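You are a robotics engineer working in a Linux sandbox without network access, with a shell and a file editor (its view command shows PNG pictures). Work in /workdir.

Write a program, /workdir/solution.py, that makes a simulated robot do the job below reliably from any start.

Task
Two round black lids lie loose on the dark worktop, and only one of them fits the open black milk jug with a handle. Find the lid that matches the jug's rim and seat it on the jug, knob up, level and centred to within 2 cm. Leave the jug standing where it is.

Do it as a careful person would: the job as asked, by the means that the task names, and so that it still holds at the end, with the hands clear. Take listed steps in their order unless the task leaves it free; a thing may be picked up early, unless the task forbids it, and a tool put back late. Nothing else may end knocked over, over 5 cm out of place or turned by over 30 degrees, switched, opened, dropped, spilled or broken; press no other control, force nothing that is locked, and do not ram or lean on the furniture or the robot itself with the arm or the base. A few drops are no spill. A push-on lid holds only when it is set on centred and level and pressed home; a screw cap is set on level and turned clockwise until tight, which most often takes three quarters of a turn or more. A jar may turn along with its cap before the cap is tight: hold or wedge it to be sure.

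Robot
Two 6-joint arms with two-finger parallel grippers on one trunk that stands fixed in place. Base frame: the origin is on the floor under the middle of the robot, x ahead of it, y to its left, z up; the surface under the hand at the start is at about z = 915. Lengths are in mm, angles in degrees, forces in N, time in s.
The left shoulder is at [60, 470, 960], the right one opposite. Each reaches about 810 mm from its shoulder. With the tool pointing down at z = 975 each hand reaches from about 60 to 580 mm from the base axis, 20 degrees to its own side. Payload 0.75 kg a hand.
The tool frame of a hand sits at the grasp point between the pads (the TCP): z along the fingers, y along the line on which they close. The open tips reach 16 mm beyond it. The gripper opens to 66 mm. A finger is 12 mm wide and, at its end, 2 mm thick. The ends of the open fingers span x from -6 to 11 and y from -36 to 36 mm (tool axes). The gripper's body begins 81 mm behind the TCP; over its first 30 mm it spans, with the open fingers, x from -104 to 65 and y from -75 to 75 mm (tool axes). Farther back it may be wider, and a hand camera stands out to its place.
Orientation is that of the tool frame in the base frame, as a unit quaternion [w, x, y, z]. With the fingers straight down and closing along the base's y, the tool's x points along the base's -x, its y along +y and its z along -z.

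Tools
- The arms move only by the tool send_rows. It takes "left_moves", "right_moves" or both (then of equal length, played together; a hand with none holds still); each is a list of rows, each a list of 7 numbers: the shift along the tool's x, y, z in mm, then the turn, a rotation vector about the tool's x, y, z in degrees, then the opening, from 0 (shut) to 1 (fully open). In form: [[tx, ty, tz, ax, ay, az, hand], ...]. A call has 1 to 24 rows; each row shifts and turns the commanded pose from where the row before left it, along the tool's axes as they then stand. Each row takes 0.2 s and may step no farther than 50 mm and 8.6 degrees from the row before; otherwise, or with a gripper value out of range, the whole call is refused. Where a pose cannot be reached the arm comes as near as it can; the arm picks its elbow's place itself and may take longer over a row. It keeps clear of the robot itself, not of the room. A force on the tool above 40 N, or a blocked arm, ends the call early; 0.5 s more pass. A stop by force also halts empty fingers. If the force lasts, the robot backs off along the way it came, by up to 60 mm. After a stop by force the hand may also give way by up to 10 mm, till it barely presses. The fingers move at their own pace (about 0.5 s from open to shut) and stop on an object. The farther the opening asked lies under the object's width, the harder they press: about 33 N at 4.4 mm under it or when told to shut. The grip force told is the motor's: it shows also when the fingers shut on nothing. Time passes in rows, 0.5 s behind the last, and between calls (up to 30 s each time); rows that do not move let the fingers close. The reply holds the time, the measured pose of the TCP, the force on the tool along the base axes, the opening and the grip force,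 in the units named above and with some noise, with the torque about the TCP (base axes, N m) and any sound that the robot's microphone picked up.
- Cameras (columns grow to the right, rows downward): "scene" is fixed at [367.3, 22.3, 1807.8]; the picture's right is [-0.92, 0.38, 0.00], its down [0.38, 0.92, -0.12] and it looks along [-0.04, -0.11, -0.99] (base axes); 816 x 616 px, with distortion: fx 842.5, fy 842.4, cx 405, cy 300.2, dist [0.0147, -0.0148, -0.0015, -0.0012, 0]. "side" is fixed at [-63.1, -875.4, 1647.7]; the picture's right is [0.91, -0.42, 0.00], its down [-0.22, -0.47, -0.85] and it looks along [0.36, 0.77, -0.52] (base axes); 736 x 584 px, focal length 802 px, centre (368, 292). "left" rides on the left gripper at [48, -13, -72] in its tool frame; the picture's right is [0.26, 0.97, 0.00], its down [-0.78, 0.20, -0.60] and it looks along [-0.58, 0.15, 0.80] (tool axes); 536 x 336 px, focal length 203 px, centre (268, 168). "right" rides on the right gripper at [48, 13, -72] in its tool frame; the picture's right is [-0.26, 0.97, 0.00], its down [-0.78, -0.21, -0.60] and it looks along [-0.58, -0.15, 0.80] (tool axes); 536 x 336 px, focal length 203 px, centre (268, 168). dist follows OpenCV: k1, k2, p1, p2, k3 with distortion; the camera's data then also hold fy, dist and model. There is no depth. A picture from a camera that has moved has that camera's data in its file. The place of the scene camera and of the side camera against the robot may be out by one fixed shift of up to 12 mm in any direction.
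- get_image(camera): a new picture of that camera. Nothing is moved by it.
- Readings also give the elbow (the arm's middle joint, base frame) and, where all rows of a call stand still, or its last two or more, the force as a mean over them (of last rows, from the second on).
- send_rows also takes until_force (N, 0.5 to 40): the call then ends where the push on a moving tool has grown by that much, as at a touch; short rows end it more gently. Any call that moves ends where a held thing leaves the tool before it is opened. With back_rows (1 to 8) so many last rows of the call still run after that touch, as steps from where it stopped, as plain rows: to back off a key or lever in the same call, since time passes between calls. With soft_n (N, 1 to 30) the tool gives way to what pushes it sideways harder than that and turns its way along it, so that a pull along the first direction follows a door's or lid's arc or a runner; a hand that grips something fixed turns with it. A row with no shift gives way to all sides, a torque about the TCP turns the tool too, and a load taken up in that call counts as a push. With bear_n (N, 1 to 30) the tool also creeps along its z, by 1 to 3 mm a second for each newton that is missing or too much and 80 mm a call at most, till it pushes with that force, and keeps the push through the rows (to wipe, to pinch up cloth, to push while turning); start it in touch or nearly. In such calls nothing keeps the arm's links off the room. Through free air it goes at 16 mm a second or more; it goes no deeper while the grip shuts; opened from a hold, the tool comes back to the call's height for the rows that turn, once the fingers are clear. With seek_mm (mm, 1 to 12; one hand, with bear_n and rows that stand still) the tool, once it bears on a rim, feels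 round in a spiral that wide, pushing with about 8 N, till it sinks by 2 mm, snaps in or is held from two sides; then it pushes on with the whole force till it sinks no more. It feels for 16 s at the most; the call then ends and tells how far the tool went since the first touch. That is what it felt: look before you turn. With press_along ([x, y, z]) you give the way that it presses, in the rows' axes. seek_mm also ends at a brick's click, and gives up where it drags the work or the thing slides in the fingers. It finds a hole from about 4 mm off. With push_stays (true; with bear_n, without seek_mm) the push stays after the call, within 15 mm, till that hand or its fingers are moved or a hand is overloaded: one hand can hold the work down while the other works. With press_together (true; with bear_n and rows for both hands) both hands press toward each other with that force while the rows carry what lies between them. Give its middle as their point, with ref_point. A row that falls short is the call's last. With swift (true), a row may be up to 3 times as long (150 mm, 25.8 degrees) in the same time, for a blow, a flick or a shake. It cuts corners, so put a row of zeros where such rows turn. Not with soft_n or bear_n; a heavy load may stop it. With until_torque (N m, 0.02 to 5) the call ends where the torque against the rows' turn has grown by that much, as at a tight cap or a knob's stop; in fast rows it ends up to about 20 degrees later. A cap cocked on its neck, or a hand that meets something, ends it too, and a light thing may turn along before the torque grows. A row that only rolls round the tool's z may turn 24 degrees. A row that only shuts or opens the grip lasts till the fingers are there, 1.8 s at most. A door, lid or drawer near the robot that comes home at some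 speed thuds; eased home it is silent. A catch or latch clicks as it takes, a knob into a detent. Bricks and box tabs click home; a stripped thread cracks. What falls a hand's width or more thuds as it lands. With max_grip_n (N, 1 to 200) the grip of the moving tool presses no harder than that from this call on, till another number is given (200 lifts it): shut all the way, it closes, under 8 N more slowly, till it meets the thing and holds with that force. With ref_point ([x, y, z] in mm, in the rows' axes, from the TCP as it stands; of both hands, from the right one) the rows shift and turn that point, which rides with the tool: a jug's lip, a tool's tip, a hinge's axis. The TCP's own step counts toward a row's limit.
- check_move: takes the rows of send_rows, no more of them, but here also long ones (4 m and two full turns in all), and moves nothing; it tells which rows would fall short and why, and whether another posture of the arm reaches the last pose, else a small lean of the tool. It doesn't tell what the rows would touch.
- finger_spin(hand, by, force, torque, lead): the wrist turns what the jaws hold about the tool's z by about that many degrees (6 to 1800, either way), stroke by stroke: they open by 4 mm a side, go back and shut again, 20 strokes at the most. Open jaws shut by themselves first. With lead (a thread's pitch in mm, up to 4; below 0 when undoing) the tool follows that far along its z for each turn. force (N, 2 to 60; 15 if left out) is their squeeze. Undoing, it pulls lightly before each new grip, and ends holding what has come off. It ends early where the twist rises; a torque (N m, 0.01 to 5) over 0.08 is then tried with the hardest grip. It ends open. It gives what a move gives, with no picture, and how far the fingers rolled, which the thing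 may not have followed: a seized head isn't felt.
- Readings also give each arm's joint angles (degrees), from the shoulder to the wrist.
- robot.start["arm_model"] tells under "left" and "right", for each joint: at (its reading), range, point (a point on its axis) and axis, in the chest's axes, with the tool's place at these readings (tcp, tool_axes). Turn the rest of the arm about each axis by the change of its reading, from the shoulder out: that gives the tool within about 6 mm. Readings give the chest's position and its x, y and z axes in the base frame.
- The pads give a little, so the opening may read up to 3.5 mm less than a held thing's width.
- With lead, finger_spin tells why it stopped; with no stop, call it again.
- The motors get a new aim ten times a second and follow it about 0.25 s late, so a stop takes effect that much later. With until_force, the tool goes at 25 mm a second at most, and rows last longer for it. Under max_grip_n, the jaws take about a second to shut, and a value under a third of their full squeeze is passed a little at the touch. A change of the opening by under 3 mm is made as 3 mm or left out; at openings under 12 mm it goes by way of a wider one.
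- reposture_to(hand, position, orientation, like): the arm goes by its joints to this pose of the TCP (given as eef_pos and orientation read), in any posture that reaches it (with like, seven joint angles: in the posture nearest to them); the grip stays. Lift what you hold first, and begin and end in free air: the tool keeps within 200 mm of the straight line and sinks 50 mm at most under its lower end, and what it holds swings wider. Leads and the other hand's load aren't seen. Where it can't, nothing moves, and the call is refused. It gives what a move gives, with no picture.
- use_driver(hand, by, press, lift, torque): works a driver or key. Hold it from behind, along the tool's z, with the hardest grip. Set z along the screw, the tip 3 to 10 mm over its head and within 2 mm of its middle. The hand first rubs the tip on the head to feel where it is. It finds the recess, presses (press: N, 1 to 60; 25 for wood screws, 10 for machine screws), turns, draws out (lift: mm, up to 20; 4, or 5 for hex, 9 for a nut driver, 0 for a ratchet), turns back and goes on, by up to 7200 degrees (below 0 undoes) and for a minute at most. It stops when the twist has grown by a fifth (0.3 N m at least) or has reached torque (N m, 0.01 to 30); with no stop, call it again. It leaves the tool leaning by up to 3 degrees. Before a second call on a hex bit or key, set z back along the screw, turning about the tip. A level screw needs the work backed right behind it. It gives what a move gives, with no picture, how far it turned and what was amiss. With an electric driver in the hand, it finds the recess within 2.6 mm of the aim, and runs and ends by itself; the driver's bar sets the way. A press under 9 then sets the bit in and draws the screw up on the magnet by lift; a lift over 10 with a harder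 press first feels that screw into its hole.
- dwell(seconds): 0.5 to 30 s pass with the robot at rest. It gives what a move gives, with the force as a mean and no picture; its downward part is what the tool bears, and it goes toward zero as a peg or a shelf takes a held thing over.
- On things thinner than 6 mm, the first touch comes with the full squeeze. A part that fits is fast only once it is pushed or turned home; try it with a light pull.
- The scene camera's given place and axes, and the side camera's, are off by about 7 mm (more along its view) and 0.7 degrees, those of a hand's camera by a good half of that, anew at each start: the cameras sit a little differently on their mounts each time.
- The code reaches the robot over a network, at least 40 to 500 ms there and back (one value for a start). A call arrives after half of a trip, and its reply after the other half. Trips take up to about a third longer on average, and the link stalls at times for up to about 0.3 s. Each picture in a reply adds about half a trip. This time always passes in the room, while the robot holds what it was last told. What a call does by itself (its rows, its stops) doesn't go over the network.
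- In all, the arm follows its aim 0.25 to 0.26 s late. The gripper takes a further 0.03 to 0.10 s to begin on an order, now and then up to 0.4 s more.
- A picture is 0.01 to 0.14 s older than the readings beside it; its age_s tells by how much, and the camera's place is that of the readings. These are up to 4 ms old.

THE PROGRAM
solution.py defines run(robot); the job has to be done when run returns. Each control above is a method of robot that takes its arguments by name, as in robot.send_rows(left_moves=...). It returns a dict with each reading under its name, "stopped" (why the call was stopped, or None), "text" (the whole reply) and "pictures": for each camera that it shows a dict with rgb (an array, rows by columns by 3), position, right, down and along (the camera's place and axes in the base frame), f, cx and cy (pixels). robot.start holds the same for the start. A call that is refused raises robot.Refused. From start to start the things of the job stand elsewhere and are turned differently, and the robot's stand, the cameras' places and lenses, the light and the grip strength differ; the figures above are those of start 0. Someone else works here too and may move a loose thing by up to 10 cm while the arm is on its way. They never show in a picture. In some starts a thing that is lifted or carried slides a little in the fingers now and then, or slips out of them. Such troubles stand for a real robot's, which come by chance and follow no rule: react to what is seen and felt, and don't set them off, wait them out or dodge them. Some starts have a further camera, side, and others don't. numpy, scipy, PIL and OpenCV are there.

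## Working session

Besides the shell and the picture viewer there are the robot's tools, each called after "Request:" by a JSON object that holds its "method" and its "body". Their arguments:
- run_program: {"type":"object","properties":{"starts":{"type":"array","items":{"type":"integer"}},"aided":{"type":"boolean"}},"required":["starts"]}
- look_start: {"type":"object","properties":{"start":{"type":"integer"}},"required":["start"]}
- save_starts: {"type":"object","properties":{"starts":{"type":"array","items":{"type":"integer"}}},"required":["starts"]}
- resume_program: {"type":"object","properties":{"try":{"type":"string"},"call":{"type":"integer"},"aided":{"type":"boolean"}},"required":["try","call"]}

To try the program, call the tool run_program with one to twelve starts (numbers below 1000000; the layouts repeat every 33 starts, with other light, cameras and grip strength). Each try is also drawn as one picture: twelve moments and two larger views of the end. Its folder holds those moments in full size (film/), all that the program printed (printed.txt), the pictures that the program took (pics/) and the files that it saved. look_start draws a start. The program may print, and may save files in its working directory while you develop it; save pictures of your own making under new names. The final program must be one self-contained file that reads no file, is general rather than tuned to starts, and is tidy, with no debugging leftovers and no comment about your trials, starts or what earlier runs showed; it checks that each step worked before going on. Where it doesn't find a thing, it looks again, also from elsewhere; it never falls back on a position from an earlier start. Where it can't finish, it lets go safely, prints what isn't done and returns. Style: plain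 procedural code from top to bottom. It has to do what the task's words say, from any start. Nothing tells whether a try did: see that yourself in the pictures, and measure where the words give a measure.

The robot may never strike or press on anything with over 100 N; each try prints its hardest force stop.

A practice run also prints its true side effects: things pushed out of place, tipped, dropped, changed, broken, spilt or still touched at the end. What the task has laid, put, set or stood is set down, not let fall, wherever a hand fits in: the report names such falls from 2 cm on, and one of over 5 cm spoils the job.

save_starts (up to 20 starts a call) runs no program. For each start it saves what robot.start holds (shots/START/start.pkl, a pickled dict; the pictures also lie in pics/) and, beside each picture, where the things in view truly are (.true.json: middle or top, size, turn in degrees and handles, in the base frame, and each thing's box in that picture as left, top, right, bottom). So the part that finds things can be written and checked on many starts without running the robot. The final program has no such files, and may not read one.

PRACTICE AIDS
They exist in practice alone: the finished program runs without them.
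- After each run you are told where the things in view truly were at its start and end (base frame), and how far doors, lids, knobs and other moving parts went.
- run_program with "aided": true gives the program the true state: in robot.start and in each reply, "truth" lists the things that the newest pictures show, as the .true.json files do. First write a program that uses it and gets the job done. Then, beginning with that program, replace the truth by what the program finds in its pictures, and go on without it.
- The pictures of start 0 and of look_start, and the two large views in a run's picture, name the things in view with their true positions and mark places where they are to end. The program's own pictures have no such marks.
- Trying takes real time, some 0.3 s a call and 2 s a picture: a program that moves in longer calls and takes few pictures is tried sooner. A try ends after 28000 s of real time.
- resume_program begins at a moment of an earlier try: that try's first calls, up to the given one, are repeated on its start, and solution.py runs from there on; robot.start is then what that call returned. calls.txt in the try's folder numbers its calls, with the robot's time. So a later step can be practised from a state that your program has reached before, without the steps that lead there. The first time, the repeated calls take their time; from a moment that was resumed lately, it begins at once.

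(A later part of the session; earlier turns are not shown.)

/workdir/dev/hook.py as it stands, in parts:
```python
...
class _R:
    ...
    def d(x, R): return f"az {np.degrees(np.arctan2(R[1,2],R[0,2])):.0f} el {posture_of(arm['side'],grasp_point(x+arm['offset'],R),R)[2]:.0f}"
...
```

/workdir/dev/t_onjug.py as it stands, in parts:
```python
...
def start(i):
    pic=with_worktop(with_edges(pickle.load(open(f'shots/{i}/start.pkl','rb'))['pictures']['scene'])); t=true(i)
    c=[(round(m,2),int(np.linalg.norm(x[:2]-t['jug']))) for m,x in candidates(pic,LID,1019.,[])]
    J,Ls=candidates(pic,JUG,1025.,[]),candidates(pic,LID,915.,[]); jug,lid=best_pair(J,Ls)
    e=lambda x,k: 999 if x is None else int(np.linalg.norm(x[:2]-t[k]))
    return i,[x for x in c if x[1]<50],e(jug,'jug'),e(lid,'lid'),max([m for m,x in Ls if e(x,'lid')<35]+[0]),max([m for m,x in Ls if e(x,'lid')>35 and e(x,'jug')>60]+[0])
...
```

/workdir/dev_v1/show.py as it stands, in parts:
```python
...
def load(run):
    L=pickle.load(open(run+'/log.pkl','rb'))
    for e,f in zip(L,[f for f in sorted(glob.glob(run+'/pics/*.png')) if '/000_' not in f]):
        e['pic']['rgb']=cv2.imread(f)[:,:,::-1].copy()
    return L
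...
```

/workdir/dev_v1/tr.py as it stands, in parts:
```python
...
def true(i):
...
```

```bash
cd /workdir; cat dev/p3.py; cat dev/hook.py; cat dev/build.sh
```

```text
# ---------------------------------------------------------------- the steps of the job

def gauge(arm, world):
    """Look at the jug from near by, to learn how this arm's readings differ from the scene camera's."""
    side = arm["side"]
    shape, centre = (LID, world["lid"]) if world["on_jug"] else (JUG, world["jug"])
    toward = unit(level(centre - SHOULDER[side]))
    R = heading(np.degrees(np.arctan2(toward[1], toward[0])), 125)
    p = drawn_in(side, centre - 65 * toward + 85 * UP, R, EASY_REACH)
    travel(arm, p, R)
    move(arm, p, R)
    fit = locate(hand_picture(arm), shape, centre, UP, (50, 50, 30))
    if fit["score"] < GOOD_FIT or angle_between(fit["axis"], UP) > 15:
        world["doubted"].append(centre)
        raise RuntimeError("the jug is not where the scene camera saw it")
    p, tilt = arm["pose"][0], turn_onto(UP, fit["axis"])
    arm.update(gauged=True, tilt=tilt, offset=p + tilt.T @ (fit["centre"] - p) - centre)


def holds_knob(arm):
    return arm["grip"] == 0 and abs(arm["gap"] - 2 * KNOB) < 5


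def grip_knob(arm, lid):
    p, R = arm["pose"]
    arm["gripped"] = arm["held"] = R.T @ (lid["centre"] - p) * (1, 0, 1), unit(R.T @ lid["axis"] * (1, 0, 1))
    set_grip(arm, 0.0)
    if not holds_knob(arm):
        raise RuntimeError(f"the fingers shut to {arm['gap']} mm, not on the knob")


def pick(arm, world, R):
    """Close in on the lid by the hand's camera, grip its knob and lift it."""
    lid, level_R = {"centre": world["lid"] + arm["offset"], "axis": arm["tilt"] @ UP}, arm["tilt"].T @ R
    p = grasp_point(lid["centre"], R)
    travel(arm, p - LID_LOOKS[0][0] * unit(level(R[:, 2])), R)
    for (back, rise), span in zip(LID_LOOKS, ((32, 32, 20), (14, 14, 14), (8, 8, 8))):
        stand_off(arm, p, R, back, rise, 1.5 + back / 20)
        lid = locate(hand_picture(arm), LID, lid["centre"], lid["axis"], span)
        if lid["score"] < (GOOD_FIT if back else FAIR_FIT) or angle_between(lid["axis"], UP) > 15:
            world["doubted"].append(world["lid"])
            raise RuntimeError("the lid is not where it was seen")
        tilt = turn_onto(UP, lid["axis"])
        p, R = leaned_out(arm["side"], lid["centre"] + tilt @ grasp_point(ZERO, level_R), tilt @ level_R, ZERO)
    settle(arm, p, R, 1.5)
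    arm["taken_from"] = arm["pose"]
    grip_knob(arm, lid)
    lift(arm)
    if not holds_knob(arm):
        raise RuntimeError("the lid has left the fingers")


def set_down(arm, p, R):
    """Carry the lifted lid over a pose, lower it till the hand stops following, and let go."""
    stand_off(arm, p, R, 0, CARRY_HEIGHT + arm["offset"][2] - p[2], 15)
    stand_off(arm, p, R, 0, 25, 4)
    top = arm["pose"][0][2]
    for lowered in range(6, 60, 6):
        nod(arm, 6 * degrees_per_mm(arm["side"], p), 8.0)
        if lowered - (top - arm["pose"][0][2]) > 10:
            break
    set_grip(arm, 1.0)


def see_held_lid(arm, pic):
    """Where the lid is in the fingers; since it was gripped it may have slid along its knob and swung."""
    p, R = arm["pose"]
    across, fits = R[:, 1], []
    for degrees in range(-15, 16, 3):
        swung = turn(degrees * across) @ R
        centre, axis = p + R @ PADS + swung @ (arm["gripped"][0] - PADS), swung @ arm["gripped"][1]
        ahead = np.cross(across, axis)
        grid = centre + np.arange(-18, 5, 0.7)[:, None, None] * axis + np.arange(-2, 3)[:, None] * across
        shifts, turns = np.array([5 * axis, 2 * across, 1.5 * ahead]), np.array([2 * across, 0.7 * ahead])
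        fits += [refine(pic, LID, place, axis, shifts, turns)
                 for place in best_places(pic, grid, *outline(LID, centre, axis, pic["position"]), 1.2, 2)]
    lid = max(fits, key=lambda fit: fit["score"])
    if lid["score"] < FAIR_FIT:
        raise RuntimeError("the lid is not to be seen in the fingers")
    arm["held"] = R.T @ (lid["centre"] - p), R.T @ lid["axis"]
    return lid


def see_lid_and_rim(arm, rim, span):
    """Both from one picture; the rim is None if it does not show."""
    if not holds_knob(arm):
        raise RuntimeError("the lid has left the fingers")
    pic = hand_picture(arm)
    lid = see_held_lid(arm, pic)
    body = np.vstack([circle(RIM + 3) + 10 * UP, circle(RIM + 3) + 5 * UP, circle(PLUG + 1), circle(KNOB) + 34 * UP])
    hidden = silhouette(pic, lid["centre"] + body @ turn_onto(UP, lid["axis"]).T)
    rim = locate(pic, JUG, rim["centre"], rim["axis"], span, hidden)
    return lid, (rim if rim["score"] > FAIR_FIT and angle_between(rim["axis"], arm["tilt"] @ UP) < 8 else None)


def carry_to_jug(arm, jug, R):
    """Bring the lifted lid to where its hand's camera sees the rim under it."""
    expected = {"centre": jug + arm["offset"], "axis": arm["tilt"] @ UP}
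    for back, rise in JUG_LOOKS:
        stand_off(arm, grasp_point(expected["centre"] - PLUG_DEPTH * UP, R), R, back, rise, 4)
        lid, rim = see_lid_and_rim(arm, expected, (24, 24, 14))
        if rim and rim["score"] > GOOD_FIT:
            return lid, rim
    arm["gauged"] = False
    raise RuntimeError("the jug's rim is not where it was seen")


def descent(side, point, rim):
    """How a point moves for each mm that the shoulder lowers it, in the hand's picture."""
    across = np.cross(UP, point - SHOULDER[side])
    way = turn_onto(UP, rim["axis"]) @ np.cross(across, point - SHOULDER[side])
    return way / -(way @ rim["axis"])


def line_up(arm, lid, rim, beyond):
    """Hover with the lid level and so placed that lowering it by the shoulder takes it into the rim."""
    side, R = arm["side"], arm["pose"][1]
    beyond = beyond * unit(np.cross(R[:, 1], rim["axis"]))
    for _ in range(6):
        if angle_between(R @ arm["held"][1], rim["axis"]) > 1.5:
            R = turn_onto(R @ arm["held"][1], rim["axis"]) @ R
        over = rim["centre"] + beyond - HOVER * descent(side, rim["centre"], rim)
        settle(arm, *leaned_out(side, over, R, arm["held"][0]), 0.7, arm["held"][0])
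        lid, rim = see_lid_and_rim(arm, rim, (7, 7, 7))
        if rim is None:
            raise RuntimeError("the jug's rim is not to be seen under the lid")
        height = (lid["centre"] - rim["centre"]) @ rim["axis"]
        miss = np.linalg.norm(lid["centre"] + height * descent(side, lid["centre"], rim) - rim["centre"] - beyond)
        if miss < 1.1 and height < HOVER + 6 and angle_between(lid["axis"], rim["axis"]) < 5:
            break
    return lid, rim


def plug_depth(lid, rim):
    """How far the highest point of the plug's lower edge is under the rim."""
    slant = np.radians(angle_between(lid["axis"], rim["axis"]))
    return (rim["centre"] - lid["centre"]) @ rim["axis"] - PLUG * np.sin(slant)


def put_in(arm, lid, rim):
    """Lower the held lid into the rim and let go, taking it up again whenever it lands on the edge."""
    for beyond in PECKS:
        lid, rim = line_up(arm, lid, rim, beyond)
        drop = (lid["centre"] - rim["centre"]) @ rim["axis"] + PLUG_DEPTH + 3
        nod(arm, drop * degrees_per_mm(arm["side"], arm["pose"][0]), 5.0)
        lid = see_held_lid(arm, hand_picture(arm))
        if plug_depth(lid, rim) < 0.5:
            continue
        set_grip(arm, 1.0)
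        lid = see_held_lid(arm, hand_picture(arm))
        if plug_depth(lid, rim) > 2:
            return
        grip_knob(arm, lid)
    raise RuntimeError("the lid does not go into the rim")


def move_lid(arms, world):
    """Take the lid onto the jug, or to a spot in better reach. Tells whether it went into the rim."""
    map_obstacles(world)
    while True:
        plan = make_plan(world, arms)
        arm = plan["arm"]
        for other in arms.values():
            if other is not arm:
                park(other)
        if arm["gauged"]:
            break
        gauge(arm, world)
    pick(arm, world, plan["pick_R"])
    if plan["relay"]:
        set_down(arm, grasp_point(plan["target"] + arm["offset"], plan["put_R"]), plan["put_R"])
        print(f"The {arm['side']} hand set the lid down at {plan['target'][:2]}, in better reach.")
        return False
    world["seat"] = plan["target"]
    put_in(arm, *carry_to_jug(arm, world["jug"], plan["put_R"]))
    return True


def clear_hands(arms):
    """Put a held lid back where it was taken, open the hands and park them."""
    for arm in arms.values():
        for _ in range(3):
            try:
                if holds_knob(arm):
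                    lift(arm)
                if holds_knob(arm):
                    set_down(arm, *arm["taken_from"])
                elif arm["grip"] < 1:
                    set_grip(arm, 1.0)
                park(arm)
                break
            except (RuntimeError, arm["robot"].Refused) as trouble:
                print(f"While clearing the hands, {trouble}.")


def run(robot):
    arms = {side: take_up_arm(robot, side) for side in SHOULDER}
    world, went_in = {"doubted": []}, False
    for _ in range(10):
        clear_hands(arms)
        try:
            survey(robot, arms, world)
            if went_in and world["on_jug"]:
                print("The lid is seated on the jug.")
                return
            went_in = move_lid(arms, world)
        except (RuntimeError, robot.Refused) as trouble:
            went_in = False
            print(f"Looking again, as {trouble}.")
    clear_hands(arms)
    print("The lid is in the jug's rim." if went_in else "Not done: the lid is not seated on the jug.")


# ======== development hook (not part of the final program)
import pickle as _pk, time as _tm
np.set_printoptions(precision=1, suppress=True, linewidth=200)
_L, _T, _OUT, _N, _S = [], {}, [], [0], [0]
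def _say(*a, loud=False):
    t = ' '.join(str(x) for x in a); _OUT.append(t)
    if loud: print(t)
def _tl():
    l = _T.get('frother lid'); j = _T.get('frother jug')
    s = ''
    if l: s += f"lid {l['centre']} tilt {l.get('tilt')}"
    if j:
        a = np.radians(j['yaw']); s += f" jug {np.array(j['centre'][:2]) - 21 * np.array([np.cos(a), np.sin(a)])} z {j['centre'][2]} tilt {j.get('tilt')}"
    return s
class _R:
    def __init__(s, r): s.r = r; s.start = r.start; s.Refused = r.Refused
    def get_image(s, **k):
        o = s.r.get_image(**k); _N[0] += 1
        _T.clear(); _T.update({t['name']: t for t in o.get('truth', [])})
        _L.append(dict(cam=k['camera'], n=_N[0], truth=dict(_T), fits=[], pic={a: b for a, b in o['pictures'][k['camera']].items() if a != 'rgb'}))
        return o
    def send_rows(s, **k):
        o = s.r.send_rows(**k); _N[0] += 1; s.t = o['time']
        h = 'left' if 'left_moves' in k else 'right'; f = np.linalg.norm(o[h + '_contact_force'])
        _OUT.append(f"      #{_N[0]} t{o['time']} {h} {len(k[h + '_moves'])} {o[h + '_eef_pos']} gap {o[h + '_finger_gap']} F {o[h + '_contact_force']} q {o[h + '_joint angles']}")
        if o['stopped']: _say('STOPPED', _N[0], h, o['stopped'][8:15], o['stopped'][28:75], 'el', o[h + '_joint angles'][3] - 11.3, loud='force' not in o['stopped'] or o[h + '_joint angles'][3] > 64); _S[0] += 1
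        return o
def _wrap(name, after):
    f = globals()[name]
    def g(*a, **k):
        n = _N[0]; r = f(*a, **k); after(r, n, *a, **k); return r
    globals()[name] = g
def _loc(r, n, pic, shape, c, ax, span, *a, **k):
    if _L and 'worktop' not in pic and shape is not FINGERS:
        _L[-1]['fits'].append(('LID' if shape is LID else 'JUG', r)); _L[-1]['pic']['position'] = pic['position']
        _say('   fit', _N[0], 'LID' if shape is LID else 'JUG', r['centre'], 'd', r['centre'] - c, 'ax', np.degrees(r['axis'][:2]), f"{r['score']:.2f}", _tl())
_wrap('locate', _loc)
_wrap('settle', lambda r, n, arm, p, R, tol, *a: _say('  settle', _N[0] - n, 'calls', f'tol {tol:.1f}', arm['pose'][0] - p, 'bias', arm['bias'].round(2)))
_wrap('survey', lambda r, n, rob, arms, w: _say('survey', _N[0], w['jug'], w['lid'], w['on_jug'], _tl(), loud=True))
_wrap('take_up_arm', lambda r, n, *a: _say('mount', r['mount_error']))
_wrap('gauge', lambda r, n, arm, w: _say('gauged', arm['side'], arm['offset'], rotvec(arm['tilt']), loud=True))
def _pl(r, n, w, arms):
    arm = r['arm']
    def d(x, R): return f"az {np.degrees(np.arctan2(R[1,2],R[0,2])):.0f} el {posture_of(arm['side'],grasp_point(x+arm['offset'],R),R)[2]:.0f}"
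    _say('plan', arm['side'], f"t {180-angle_between((arm['tilt'].T@r['pick_R'])[:,2],UP):.0f} cost {r['cost']:.1f}", 'RELAY' if r['relay'] else '', d(w['lid'], r['pick_R']), '->', d(r['target'], r['put_R']), loud=arm['gauged'])
_wrap('make_plan', _pl)
_wrap('grip_knob', lambda r, n, arm, *a: _say('picked', _N[0], 'gap', arm['gap'], 'held', arm['held'][0]))
def _hl(r, n, arm, pic):
    _L[-1]['fits'].append(('LID', r)); _L[-1]['pic']['position'] = pic['position']
    _say('   fit', _N[0], 'LID', r['centre'], 'ax', np.degrees(r['axis'][:2]), f"{r['score']:.2f}", _tl())
    _say('   held', arm['held'][0], f"slid {(arm['held'][0]-arm['gripped'][0])@arm['gripped'][1]:.1f} swung {angle_between(arm['held'][1],arm['gripped'][1]):.1f}")
_wrap('see_held_lid', _hl)
def _lu(r, n, arm, *a):
    lid, rim = r[:2]; h = (lid['centre'] - rim['centre']) @ rim['axis']
    _say('lined up', _N[0] - n, 'calls h', round(h, 1), 'miss', (lid['centre'] + h * descent(arm['side'], lid['centre'], rim) - rim['centre'])[:2], 'tilt', round(angle_between(lid['axis'], rim['axis']), 1), f"{lid['score']:.2f} {rim['score']:.2f} slid {(arm['held'][0]-arm['gripped'][0])@arm['gripped'][1]:.0f}", loud=True)
_wrap('line_up', _lu)
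def _pd(r, n, lid, rim):
    l = _T.get('frother lid'); _say('depth', _N[0], round(r, 1), 'tilt', round(angle_between(lid['axis'], rim['axis']), 1), l and (l['centre'][2], l['tilt']), loud=True)
_wrap('plug_depth', _pd)
_run = run
def run(robot):
    r = _R(robot)
    try: _run(r)
    finally:
        print('time', r.t, 'calls', _N[0], 'pics', len(_L), 'stops', _S[0])
        open('log.txt', 'w').write('\n'.join(_OUT)); _pk.dump(_L, open('log.pkl', 'wb'))
cd /workdir; cat dev/p1.py dev/p2.py dev/p3.py > dev/final.py
if [ "$1" = clean ]; then cp dev/final.py solution.py; else cat dev/final.py dev/hook.py > solution.py; fi
python3 -c "import ast;ast.parse(open('solution.py').read())"; wc -l dev/final.py
```

```bash
cd /workdir; ls runs | tail -8; head -40 runs/014_start6/log.txt | cut -c1-200; ls shots | wc -l; ls dev
```

```text
011_start19
011_start46
012_start46
013_start46
014_start1
014_start19
014_start46
014_start6
mount [ 3.1  1.7 -2.9]
mount [-1.8 -0.5  4.1]
      #1 t4.3 left 16 [181.5, 400.0, 1180.4] gap 66.0 F [6.1, -6.2, 10.5] q [29.4, -35.5, 0.0, 97.4, 0.4, 117.7, 29.7]
      #2 t6.2 right 24 [269.7, -617.0, 1149.3] gap 66.0 F [-0.1, -0.4, 0.1] q [-32.9, -17.8, 0.0, 91.3, -2.8, 105.6, -23.3]
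STOPPED 2 right in row  ): the force on the tool passed its limit at 40 el 80.0
      #3 t8.0 right 24 [267.1, -612.6, 1150.0] gap 66.0 F [-1.2, -0.7, -0.9] q [-31.0, -18.3, 0.0, 91.7, -4.7, 106.2, -13.9]
STOPPED 3 right in row  ): the force on the tool passed its limit at 40 el 80.4
      #4 t9.3 right 22 [264.7, -607.8, 1150.4] gap 66.0 F [0.5, -0.5, 1.7] q [-29.1, -18.7, 0.0, 92.1, -6.4, 107.1, -5.0]
STOPPED 4 right in row  ): the force on the tool passed its limit at 40 el 80.8
      #5 t10.9 right 24 [262.8, -604.6, 1150.6] gap 66.0 F [0.7, 0.5, 2.1] q [-27.4, -19.0, 0.0, 92.4, -7.9, 107.6, 2.6]
STOPPED 5 right in row  ): the force on the tool passed its limit at 40 el 81.10000000000001
      #6 t12.2 right 21 [260.8, -600.4, 1151.4] gap 66.0 F [1.2, 1.2, 2.2] q [-25.8, -19.4, 0.0, 92.7, -9.1, 108.4, 9.4]
STOPPED 6 right in row  ): the force on the tool passed its limit at 40 el 81.4
      #7 t14.0 right 24 [257.5, -593.6, 1152.7] gap 66.0 F [0.6, -0.1, 1.7] q [-23.9, -20.0, 0.0, 93.2, -10.1, 109.4, 16.3]
STOPPED 7 right in row  ): the force on the tool passed its limit at 40 el 81.9
survey 8 [ 580.2  134.9 1025. ] [ 551.2 -124.9  915. ] False lid [550.0, -125.0, 932.0] tilt 0 jug [575.4 133.5] z 970.0 tilt 0
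plan right t 55 cost 3.6 RELAY az 19 el 83 -> az 26 el 76
      #9 t18.3 right 24 [262.8, -598.5, 1154.9] gap 66.0 F [-2.5, -0.2, 3.0] q [-23.0, -20.1, 0.0, 92.9, -11.9, 107.7, 20.0]
STOPPED 9 right in row  ): the force on the tool passed its limit at 52 el 81.60000000000001
      #10 t19.6 right 24 [265.1, -598.3, 1154.6] gap 66.0 F [0.1, -0.6, 3.5] q [-23.1, -20.1, 0.0, 92.9, -11.3, 107.1, 20.9]
STOPPED 10 right in row  ): the force on the tool passed its limit at 47 el 81.60000000000001
      #11 t20.9 right 19 [262.7, -592.0, 1155.6] gap 66.0 F [0.7, -0.3, 2.3] q [-21.4, -20.5, 0.0, 93.2, -12.1, 108.0, 26.6]
STOPPED 11 right in row  ): the force on the tool passed its limit at 40 el 81.9
      #12 t22.5 right 24 [262.2, -589.3, 1155.8] gap 66.0 F [0.9, -0.7, 2.1] q [-20.3, -20.6, 0.0, 93.2, -12.8, 108.6, 31.0]
STOPPED 12 right in row  ): the force on the tool passed its limit at 40 el 81.9
      #13 t23.7 right 18 [260.1, -585.0, 1155.7] gap 66.0 F [-2.9, 1.2, -2.2] q [-19.2, -20.9, 0.0, 93.6, -13.0, 109.3, 35.2]
STOPPED 13 right in row  ): the force on the tool passed its limit at 40 el 82.3
      #14 t25.3 right 24 [260.1, -582.5, 1155.6] gap 66.0 F [0.3, 0.1, 0.1] q [-18.3, -20.9, 0.0, 93.7, -13.5, 109.6, 38.8]
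STOPPED 14 right in row  ): the force on the tool passed its limit at 40 el 82.4
      #15 t26.6 right 18 [259.0, -578.9, 1156.0] gap 66.0 F [1.0, 0.3, 1.2] q [-17.4, -21.1, 0.0, 93.8, -13.7, 110.3, 42.2]
STOPPED 15 right in row  ): the force on the tool passed its limit at 40 el 82.5
      #16 t28.1 right 24 [258.6, -575.6, 1155.8] gap 66.0 F [-0.3, -0.1, -1.7] q [-16.4, -21.2, 0.0, 94.0, -14.0, 110.6, 45.6]
STOPPED 16 right in row  ): the force on the tool passed its limit at 40 el 82.7
survey 17 [ 580.2  135.  1025. ] [ 551.2 -124.9  915. ] False lid [550.0, -125.0, 932.0] tilt 0 jug [575.4 133.5] z 970.0 tilt 0
plan right t 55 cost 3.6 RELAY az 19 el 83 -> az 26 el 76
      #18 t32.0 right 24 [266.9, -578.9, 1155.9] gap 65.5 F [-3.7, -1.3, 2.8] q [-16.0, -20.7, 0.0, 93.7, -14.7, 108.8, 48.9]
STOPPED 18 right in row  ): the force on the tool passed its limit at 57 el 82.4
      #19 t33.3 right 24 [267.3, -578.5, 1155.9] gap 65.8 F [-1.9, -1.1, 1.7] q [-15.9, -20.8, 0.0, 93.7, -14.5, 108.6, 49.4]
STOPPED 19 right in row  ): the force on the tool passed its limit at 49 el 82.4
      #20 t34.6 right 17 [261.5, -568.1, 1160.6] gap 66.0 F [-3.7, 2.4, 0.2] q [-13.9, -22.6, 0.0, 94.2, -14.3, 109.4, 52.3]
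80
a5.py
build.sh
ds.py
e1.py
e2.py
e3.py
e4.py
e5.py
e6.py
e7.py
final.py
fing.py
fr.py
hook.py
kin.py
lib.py
mont.py
p1.py
p2.py
p3.py
servo.py
show.py
showlog.py
t_held.py
t_held2.py
t_held3.py
t_held4.py
t_held5.py
t_held6.py
t_mask.py
t_onjug.py
t_pale.py
t_plan.py
t_plan2.py
t_plan3.py
t_s3.py
t_surv.py
t_surv2.py
tr.py
vis.py
zoom.py
```

```bash
cd /workdir; python3 - <<'E'
import pickle,numpy as np,glob
for s in range(33):
    try: d=pickle.load(open(f'shots/{s}/start.pkl','rb'))
    except Exception as e: print(s,e); continue
    print(s, d['left_eef_pos'], d['right_eef_pos'], d['left_orientation'], d['right_orientation'], 'side' in d['pictures'])
E
```

```text
0 [282.1, 71.8, 1148.3] [287.2, -207.9, 1176.7] [-0.002, 0.0, 1.0, 0.005] [-0.003, 0.0, 1.0, -0.004] True
1 [267.2, 114.4, 1148.6] [282.0, -69.1, 1147.5] [-0.003, 0.001, 1.0, 0.005] [-0.003, -0.002, 1.0, -0.005] True
2 [300.4, 470.2, 1158.2] [271.7, -227.7, 1149.6] [-0.004, 0.001, 1.0, -0.001] [-0.003, -0.001, 1.0, -0.003] True
3 [266.9, 115.4, 1148.6] [276.3, -89.2, 1147.6] [-0.003, 0.0, 1.0, 0.004] [-0.004, 0.0, 1.0, -0.005] True
4 [300.2, 470.1, 1158.0] [310.7, -170.5, 1149.2] [-0.004, 0.001, 1.0, -0.001] [-0.003, 0.002, 1.0, -0.004] True
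5 [279.4, 78.9, 1148.3] [296.0, -195.3, 1173.1] [-0.004, 0.001, 1.0, 0.004] [-0.003, -0.001, 1.0, -0.003] True
6 [275.5, 91.7, 1148.5] [254.6, -649.8, 1147.0] [-0.003, 0.001, 1.0, 0.004] [-0.001, 0.003, 1.0, 0.0] True
7 [274.8, 95.5, 1148.3] [260.0, -127.5, 1148.5] [-0.003, 0.0, 1.0, 0.006] [-0.003, 0.0, 1.0, -0.004] True
8 [300.2, 470.3, 1157.8] [310.1, -171.8, 1148.0] [-0.004, 0.0, 1.0, 0.0] [-0.003, -0.001, 1.0, -0.005] True
9 [275.3, 93.3, 1147.9] [259.0, -130.8, 1148.5] [-0.002, 0.001, 1.0, 0.006] [-0.001, 0.0, 1.0, -0.005] True
10 [279.1, 80.9, 1147.5] [186.4, -703.6, 1151.8] [-0.003, 0.001, 1.0, 0.006] [0.001, 0.004, 1.0, -0.002] True
11 [280.8, 75.1, 1148.1] [289.1, -204.7, 1149.8] [-0.003, 0.0, 1.0, 0.006] [-0.002, -0.001, 1.0, -0.004] True
12 [295.6, 195.7, 1169.7] [279.1, -79.9, 1147.7] [-0.003, 0.0, 1.0, 0.004] [-0.003, 0.0, 1.0, -0.006] True
13 [276.0, 90.1, 1148.3] [258.8, -129.6, 1148.5] [-0.003, 0.001, 1.0, 0.005] [-0.003, 0.0, 1.0, -0.003] True
14 [274.6, 95.5, 1148.4] [304.7, -180.7, 1148.6] [-0.003, 0.0, 1.0, 0.005] [-0.003, 0.0, 1.0, -0.004] True
15 [270.8, 104.8, 1148.2] [273.5, -97.8, 1148.6] [-0.003, 0.0, 1.0, 0.005] [-0.003, 0.0, 1.0, -0.004] True
16 [258.4, 132.5, 1149.5] [260.2, -128.7, 1149.2] [-0.004, 0.001, 1.0, 0.004] [-0.002, -0.001, 1.0, -0.003] True
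17 [285.1, 63.2, 1147.9] [302.8, -183.9, 1148.7] [0.003, 0.0, 1.0, -0.005] [-0.003, 0.0, 1.0, -0.004] True
18 [268.2, 110.9, 1148.1] [262.6, -123.9, 1148.8] [-0.003, 0.001, 1.0, 0.005] [-0.002, 0.0, 1.0, -0.004] True
19 [300.1, 470.4, 1157.7] [280.1, -217.0, 1148.7] [-0.004, 0.0, 1.0, -0.001] [-0.003, 0.0, 1.0, -0.005] True
20 [276.0, 91.4, 1147.8] [263.9, -120.1, 1148.6] [-0.003, 0.001, 1.0, 0.005] [-0.003, 0.0, 1.0, -0.004] True
21 [258.4, 132.6, 1147.7] [280.8, -72.9, 1147.5] [-0.003, 0.001, 1.0, 0.006] [-0.003, -0.001, 1.0, -0.005] True
22 [279.4, 79.8, 1147.6] [270.4, -104.4, 1148.4] [-0.003, 0.0, 1.0, 0.005] [-0.003, -0.001, 1.0, -0.004] True
23 [281.0, 75.0, 1148.3] [289.7, -204.4, 1149.3] [-0.003, 0.0, 1.0, 0.005] [-0.003, -0.001, 1.0, -0.003] True
24 [270.2, 106.0, 1148.2] [275.5, -91.8, 1148.2] [-0.003, 0.0, 1.0, 0.006] [-0.003, -0.001, 1.0, -0.005] True
25 [281.5, 72.7, 1147.6] [289.2, -204.8, 1148.7] [-0.003, 0.0, 1.0, 0.005] [-0.003, -0.001, 1.0, -0.003] True
26 [272.8, 100.1, 1148.2] [299.5, -189.3, 1149.6] [-0.003, 0.0, 1.0, 0.005] [-0.003, -0.001, 1.0, -0.003] True
27 [277.6, 85.0, 1148.5] [288.3, -205.4, 1149.3] [-0.003, 0.0, 1.0, 0.005] [-0.003, 0.001, 1.0, -0.003] True
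28 [274.2, 94.8, 1148.3] [193.2, -698.5, 1145.5] [-0.004, 0.001, 1.0, 0.004] [-0.003, 0.001, 1.0, 0.003] True
29 [306.8, 177.5, 1148.1] [259.4, -129.6, 1148.5] [-0.004, 0.001, 1.0, 0.004] [-0.002, -0.001, 1.0, -0.004] True
30 [272.1, 103.2, 1148.2] [276.8, -87.6, 1148.3] [-0.003, 0.0, 1.0, 0.004] [-0.002, 0.0, 1.0, -0.005] True
31 [265.6, 117.9, 1148.9] [267.9, -112.1, 1148.0] [-0.003, 0.001, 1.0, 0.004] [-0.003, 0.0, 1.0, -0.006] True
32 [257.4, 133.9, 1148.7] [269.1, -108.0, 1148.1] [-0.003, 0.001, 1.0, 0.005] [-0.003, -0.001, 1.0, -0.005] True
```

```bash
cd /workdir; python3 - <<'E'
from PIL import Image
ims=[]
for s in (6,10,28):
    import glob
    f=sorted(glob.glob(f'shots/{s}/pics/*side.png'))[0]
    ims.append(Image.open(f).convert('RGB'))
W=sum(i.width for i in ims); o=Image.new('RGB',(W,ims[0].height)); x=0
for i in ims: o.paste(i,(x,0)); x+=i.width
o.resize((W*3//4,o.height*3//4)).save('/tmp/a.png')
E
sed -n 40,50p runs/014_start6/log.txt | cut -c1-200; cat shots/6/pics/*side.true.json | python3 -c "
import json,sys
d=json.load(sys.stdin)
for t in (d if isinstance(d,list) else d.get('things',d)): print({k:v for k,v in t.items() if k!='box'})" | cut -c1-260
```

```text
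      #20 t34.6 right 17 [261.5, -568.1, 1160.6] gap 66.0 F [-3.7, 2.4, 0.2] q [-13.9, -22.6, 0.0, 94.2, -14.3, 109.4, 52.3]
STOPPED 20 right in row  ): the force on the tool passed its limit at 40 el 82.9
      #21 t36.9 right 24 [253.0, -535.8, 1170.0] gap 66.0 F [-1.3, 2.0, 3.3] q [-7.1, -26.5, 0.0, 94.9, -12.8, 110.8, 55.0]
STOPPED 21 right in row  ): the arm was blocked (hand on something outsi el 83.60000000000001
      #22 t40.4 right 14 [184.7, -399.1, 1179.9] gap 66.0 F [7.7, 3.1, 10.3] q [30.3, -34.6, 0.0, 97.0, -0.6, 118.0, 30.6]
survey 23 [ 580.2  135.1 1025. ] [ 551.1 -125.   915. ] False lid [550.0, -125.0, 932.0] tilt 0 jug [575.4 133.5] z 970.0 tilt 0
plan right t 55 cost 3.6 RELAY az 19 el 84 -> az 26 el 76
      #24 t48.5 right 20 [429.0, -46.8, 1200.1] gap 66.0 F [-12.2, -14.6, -11.2] q [49.0, 9.8, 0.0, 66.0, -0.2, 50.7, -0.1]
      #25 t50.5 right 7 [474.3, 7.6, 1102.2] gap 66.0 F [-8.5, -8.8, -1.2] q [49.1, 22.8, 0.0, 65.9, 0.0, 37.6, -0.4]
   fit 26 JUG [ 585.7  128.7 1018.7] d [ 5.5 -6.3 -6.3] ax [ 2.4 -2.1] 0.56 lid [550.0, -125.0, 932.0] tilt 0 jug [575.4 133.5] z 970.0 tilt 0
gauged right [ 9.  -9.4 -5.9] [2.1 2.4 0. ]
{'name': 'frother lid', 'centre': [550.0, -125.0, 932.0], 'size': [94.0, 94.0, 34.0], 'yaw': -23.0, 'tilt': 0, 'foot_top_z': [915.0, 949.0]}
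{'name': 'frother jug', 'centre': [595.0, 126.0, 970.0], 'size': [132.0, 90.0, 110.0], 'yaw': -21.0, 'tilt': 0, 'foot_top_z': [915.0, 1025.0]}
{'name': 'frother whisk', 'centre': [576.0, 134.0, 929.0], 'moves': 'turns', 'axis': [0.0, 0.0, 1.0], 'pivot': [576.0, 134.0, 925.0], 'now': 0.0, 'shut_open': [0.0, 360.0]}
{'name': 'fridge door', 'centre': [420.0, -977.0, 1223.0], 'handles': [[325.0, -590.0, 1150.0]], 'moves': 'turns', 'axis': [0.0, 0.0, 1.0], 'pivot': [400.0, -1420.0, 0.0], 'now': -0.0, 'shut_open': [0.0, 105.0]}
{'name': 'milk bottle', 'centre': [510.0, -700.0, 902.0], 'size': [80.0, 80.0, 198.0], 'yaw': -90.0, 'tilt': 0, 'foot_top_z': [803.0, 1001.0]}
{'name': 'lemonade bottle', 'centre': [508.0, -840.0, 933.0], 'size': [68.0, 68.0, 260.0], 'yaw': -98.0, 'tilt': 0, 'foot_top_z': [803.0, 1063.0]}
```

View /tmp/a.png

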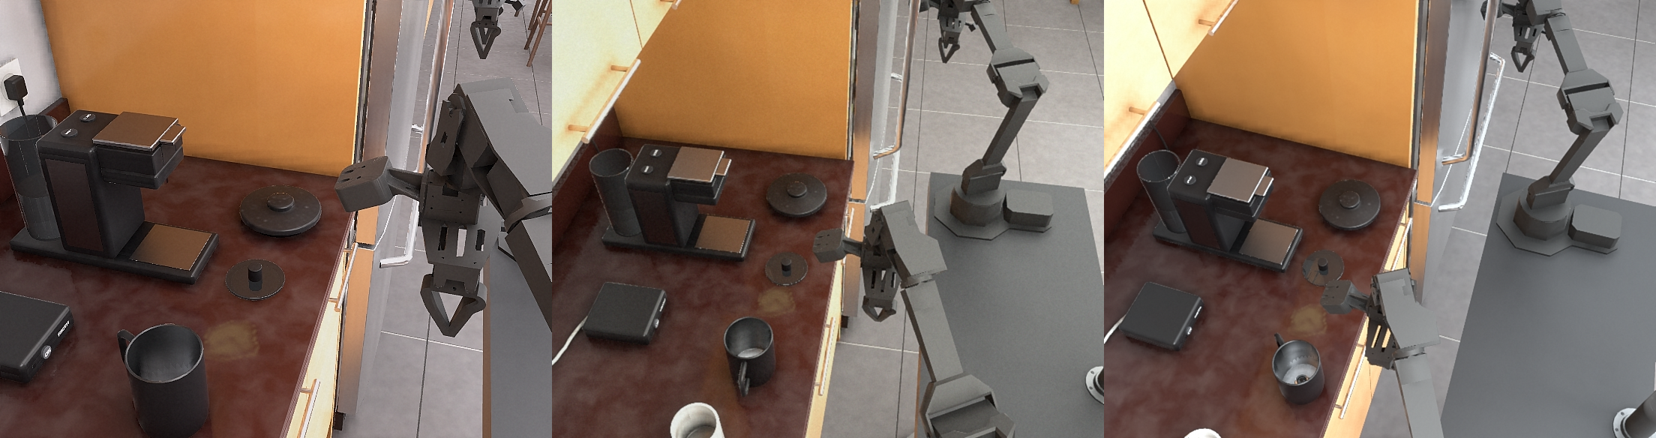

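```bash
cd /workdir; python3 - <<'E'
import json,glob,pickle
for s in range(80):
    if s>32 and s%33 not in (6,10,28): continue
    h=None
    for f in glob.glob(f'shots/{s}/pics/*.true.json'):
        d=json.load(open(f)); d=d if isinstance(d,list) else d.get('things',d)
        for t in d:
            if t['name']=='fridge door': h=t
    d=pickle.load(open(f'shots/{s}/start.pkl','rb'))
    print(s, h and (h['centre'],h.get('handles')), d['right_eef_pos'])
E
```

```text
0 None [287.2, -207.9, 1176.7]
1 None [282.0, -69.1, 1147.5]
2 None [271.7, -227.7, 1149.6]
3 None [276.3, -89.2, 1147.6]
4 None [310.7, -170.5, 1149.2]
5 None [296.0, -195.3, 1173.1]
6 ([420.0, -977.0, 1223.0], [[325.0, -590.0, 1150.0]]) [254.6, -649.8, 1147.0]
7 None [260.0, -127.5, 1148.5]
8 None [310.1, -171.8, 1148.0]
9 None [259.0, -130.8, 1148.5]
10 ([370.0, -1027.0, 1223.0], [[275.0, -640.0, 1150.0]]) [186.4, -703.6, 1151.8]
11 None [289.1, -204.7, 1149.8]
12 None [279.1, -79.9, 1147.7]
13 None [258.8, -129.6, 1148.5]
14 None [304.7, -180.7, 1148.6]
15 None [273.5, -97.8, 1148.6]
16 None [260.2, -128.7, 1149.2]
17 None [302.8, -183.9, 1148.7]
18 None [262.6, -123.9, 1148.8]
19 None [280.1, -217.0, 1148.7]
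20 None [263.9, -120.1, 1148.6]
21 None [280.8, -72.9, 1147.5]
22 None [270.4, -104.4, 1148.4]
23 None [289.7, -204.4, 1149.3]
24 None [275.5, -91.8, 1148.2]
25 None [289.2, -204.8, 1148.7]
26 None [299.5, -189.3, 1149.6]
27 None [288.3, -205.4, 1149.3]
28 ([370.0, -977.0, 1223.0], [[275.0, -590.0, 1150.0]]) [193.2, -698.5, 1145.5]
29 None [259.4, -129.6, 1148.5]
30 None [276.8, -87.6, 1148.3]
31 None [267.9, -112.1, 1148.0]
32 None [269.1, -108.0, 1148.1]
39 ([420.0, -977.0, 1223.0], [[325.0, -590.0, 1150.0]]) [255.7, -649.8, 1147.4]
43 ([370.0, -1027.0, 1223.0], [[275.0, -640.0, 1150.0]]) [186.2, -703.8, 1151.3]
61 None [271.4, -103.4, 1148.2]
72 ([420.0, -977.0, 1223.0], [[325.0, -590.0, 1150.0]]) [254.4, -649.7, 1147.3]
76 None [270.0, -108.0, 1148.1]
```

```bash
cd /workdir; for s in 46 6 19 1; do echo == $s; grep -v '^      #' runs/014_start$s/log.txt | grep -v STOPPED | awk '/^picked/{p=1} p' | grep -E 'JUG|held|lined|depth|plan|picked' | cut -c1-110 | tail -32; done
```

```text
== 46
picked 21 gap 20.5 held [22.6 -0.  18.7]
   held [21.2 -0.8 18.7] slid 1.2 swung 0.2
   fit 25 JUG [ 432.6   55.2 1035.7] d [ 1.   6.7 -0.7] ax [ 4.6 -5.4] 0.64 lid [410.0, 24.0, 1080.0] tilt 2 j
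   held [21.7 -0.7 18.7] slid 0.8 swung 0.7
   fit 41 JUG [ 433.3   53.5 1034.3] d [ 0.6 -1.8 -1.4] ax [ 4.6 -5.3] 0.52 lid [432.0, 56.0, 1053.0] tilt 2 j
   held [21.7 -0.4 18.9] slid 0.6 swung 0.9
   fit 48 JUG [ 434.2   53.2 1034.1] d [ 1.  -0.3 -0.2] ax [ 4.9 -5. ] 0.56 lid [432.0, 55.0, 1052.0] tilt 1 j
lined up 23 calls h 11.8 miss [-0.8  0.7] tilt 0.1 0.35 0.56 slid 1
   held [20.8 -0.7 19.7] slid 0.8 swung 1.9
depth 50 3.0 tilt 1.3 (1036.0, 0)
   held [20.3 -0.5 20.6] slid 0.8 swung 2.6
depth 52 3.0 tilt 2.0 (1036.0, 0)
== 6
picked 41 gap 20.6 held [22.8 -0.  19. ]
plan left t 55 cost 0.4  az -38 el 46 -> az -9 el 65
   fit 57 JUG [ 575.3  129.  1030.8] d [-4.9 -5.9  5.8] ax [-1.1  0.9] 0.55 lid [550.0, -48.0, 932.0] tilt 0 j
plan left t 55 cost 0.4  az -38 el 48 -> az -9 el 66
picked 73 gap 20.4 held [23.  -0.  20.7]
   held [22.   0.3 18.9] slid 1.9 swung 1.6
   fit 78 JUG [ 573.6  125.3 1031.7] d [-0.4 -4.8  2.3] ax [-1.9  0.9] 0.51 lid [541.0, 147.0, 1078.0] tilt 1 
   held [27.4  0.6 22.7] slid -4.8 swung 0.8
   fit 86 JUG [ 573.6  125.3 1031.7] d [0. 0. 0.] ax [-1.9  0.9] 0.00 lid [576.0, 135.0, 1048.0] tilt 1 jug [5
plan left t 55 cost 0.4  az -39 el 48 -> az -9 el 66
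picked 114 gap 20.6 held [20.2 -0.  18.2]
   held [23.3  0.3 19.7] slid -3.4 swung 0.3
   fit 119 JUG [ 574.1  125.2 1031.4] d [ 0.1 -4.9  1.9] ax [-1.6  2.1] 0.44 lid [540.0, 144.0, 1078.0] tilt 1
   held [23.   0.2 19.6] slid -3.2 swung 0.2
   fit 122 JUG [ 570.4  124.2 1031.5] d [-3.6 -1.   0.1] ax [-0.6  0.7] 0.35 lid [577.0, 134.0, 1053.0] tilt 1
   held [23.2  0.5 19.3] slid -3.1 swung 0.5
   fit 135 JUG [ 573.3  125.9 1030.4] d [ 2.8  1.7 -1.1] ax [-1.8  1.4] 0.42 lid [573.0, 133.0, 1055.0] tilt 1
   held [23.   0.6 19.3] slid -3.0 swung 0.5
   fit 138 JUG [ 570.   124.2 1032. ] d [-3.3 -1.7  1.7] ax [-1.1  0.7] 0.40 lid [576.0, 135.0, 1055.0] tilt 0
   held [23.6 -0.1 20.7] slid -4.2 swung 0.5
   fit 143 JUG [ 573.2  125.9 1030.3] d [ 3.3  1.7 -1.7] ax [-1.9  1.1] 0.49 lid [572.0, 133.0, 1055.0] tilt 1
   held [23.5  0.8 19.4] slid -3.4 swung 0.6
   fit 147 JUG [ 573.2  126.  1029.7] d [-0.1  0.1 -0.6] ax [-2.   0.2] 0.41 lid [575.0, 135.0, 1055.0] tilt 1
lined up 28 calls h 14.1 miss [-0.3  0.8] tilt 1.5 0.39 0.41 slid -3
   held [23.3  0.3 19.6] slid -3.4 swung 0.3
depth 149 3.0 tilt 1.7 (1037.0, 2)
   held [24.3  0.4 20.1] slid -4.5 swung 1.7
depth 151 4.5 tilt 0.8 (1036.0, 0)
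== 19
picked 19 gap 20.5 held [24.1 -0.  16.5]
plan left t 61 cost 3.7  az -31 el 84 -> az -33 el 20
   fit 38 JUG [ 631.    -5.2 1019.7] d [10.2 13.5 -5.3] ax [-0.1 -0.1] 0.60 lid [488.0, 40.0, 932.0] tilt 0 ju
plan left t 61 cost 3.2  az -31 el 86 -> az -33 el 24
picked 52 gap 20.0 held [24.9 -0.  17.3]
   held [24.4  0.9 16.5] slid 0.9 swung 0.3
   fit 56 JUG [ 630.5   -6.4 1021. ] d [-0.3 -1.1  1.4] ax [ 0.3 -0.1] 0.61 lid [600.0, 17.0, 1073.0] tilt 1 j
   held [26.2  0.8 17.9] slid -1.4 swung 0.1
   fit 77 JUG [ 630.    -6.7 1020.8] d [-0.5 -0.2 -0.2] ax [ 0.5 -0.1] 0.65 lid [631.0, -4.0, 1055.0] tilt 1 j
   held [24.4  1.  16.9] slid 0.6 swung 0.1
   fit 98 JUG [ 630.1   -6.8 1021. ] d [ 0.1 -0.1  0.2] ax [ 0.3 -0.1] 0.64 lid [629.0, -2.0, 1055.0] tilt 1 j
lined up 42 calls h 14.1 miss [0.1 0.1] tilt 1.5 0.40 0.64 slid 1
   held [24.3  1.2 16.9] slid 0.8 swung 0.3
depth 100 4.4 tilt 0.5 (1037.0, 1)
   held [25.4  0.6 17. ] slid -0.2 swung 0.7
depth 102 4.9 tilt 0.4 (1036.0, 0)
== 1
picked 21 gap 20.5 held [22.1  0.  18.9]
   held [24.7 -0.1 19.9] slid -2.7 swung 1.5
   fit 24 JUG [ 443.7  124.7 1019.3] d [-4.4  0.1 -3.7] ax [ 4.4 -0. ] 0.54 lid [415.0, 110.0, 1080.0] tilt 0 
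   held [24.6 -0.6 20.2] slid -2.8 swung 0.7
   fit 36 JUG [ 446.2  124.3 1021.3] d [ 2.5 -0.4  2. ] ax [4.  0.1] 0.50 lid [434.0, 139.0, 1049.0] tilt 0 ju
   held [24.7 -0.4 19.8] slid -2.6 swung 2.0
   fit 38 JUG [ 445.2  124.5 1021.8] d [-1.   0.1  0.5] ax [ 3.1 -0.4] 0.52 lid [435.0, 139.0, 1055.0] tilt 0 
lined up 14 calls h 13.7 miss [ 0.4 -0.3] tilt 1.5 0.33 0.52 slid -3
   held [24.2 -0.1 20.4] slid -2.6 swung 0.8
depth 40 3.3 tilt 1.2 (1037.0, 1)
   held [23.   0.3 18.5] slid -0.5 swung 0.6
depth 42 4.3 tilt 0.9 (1036.0, 0)
```

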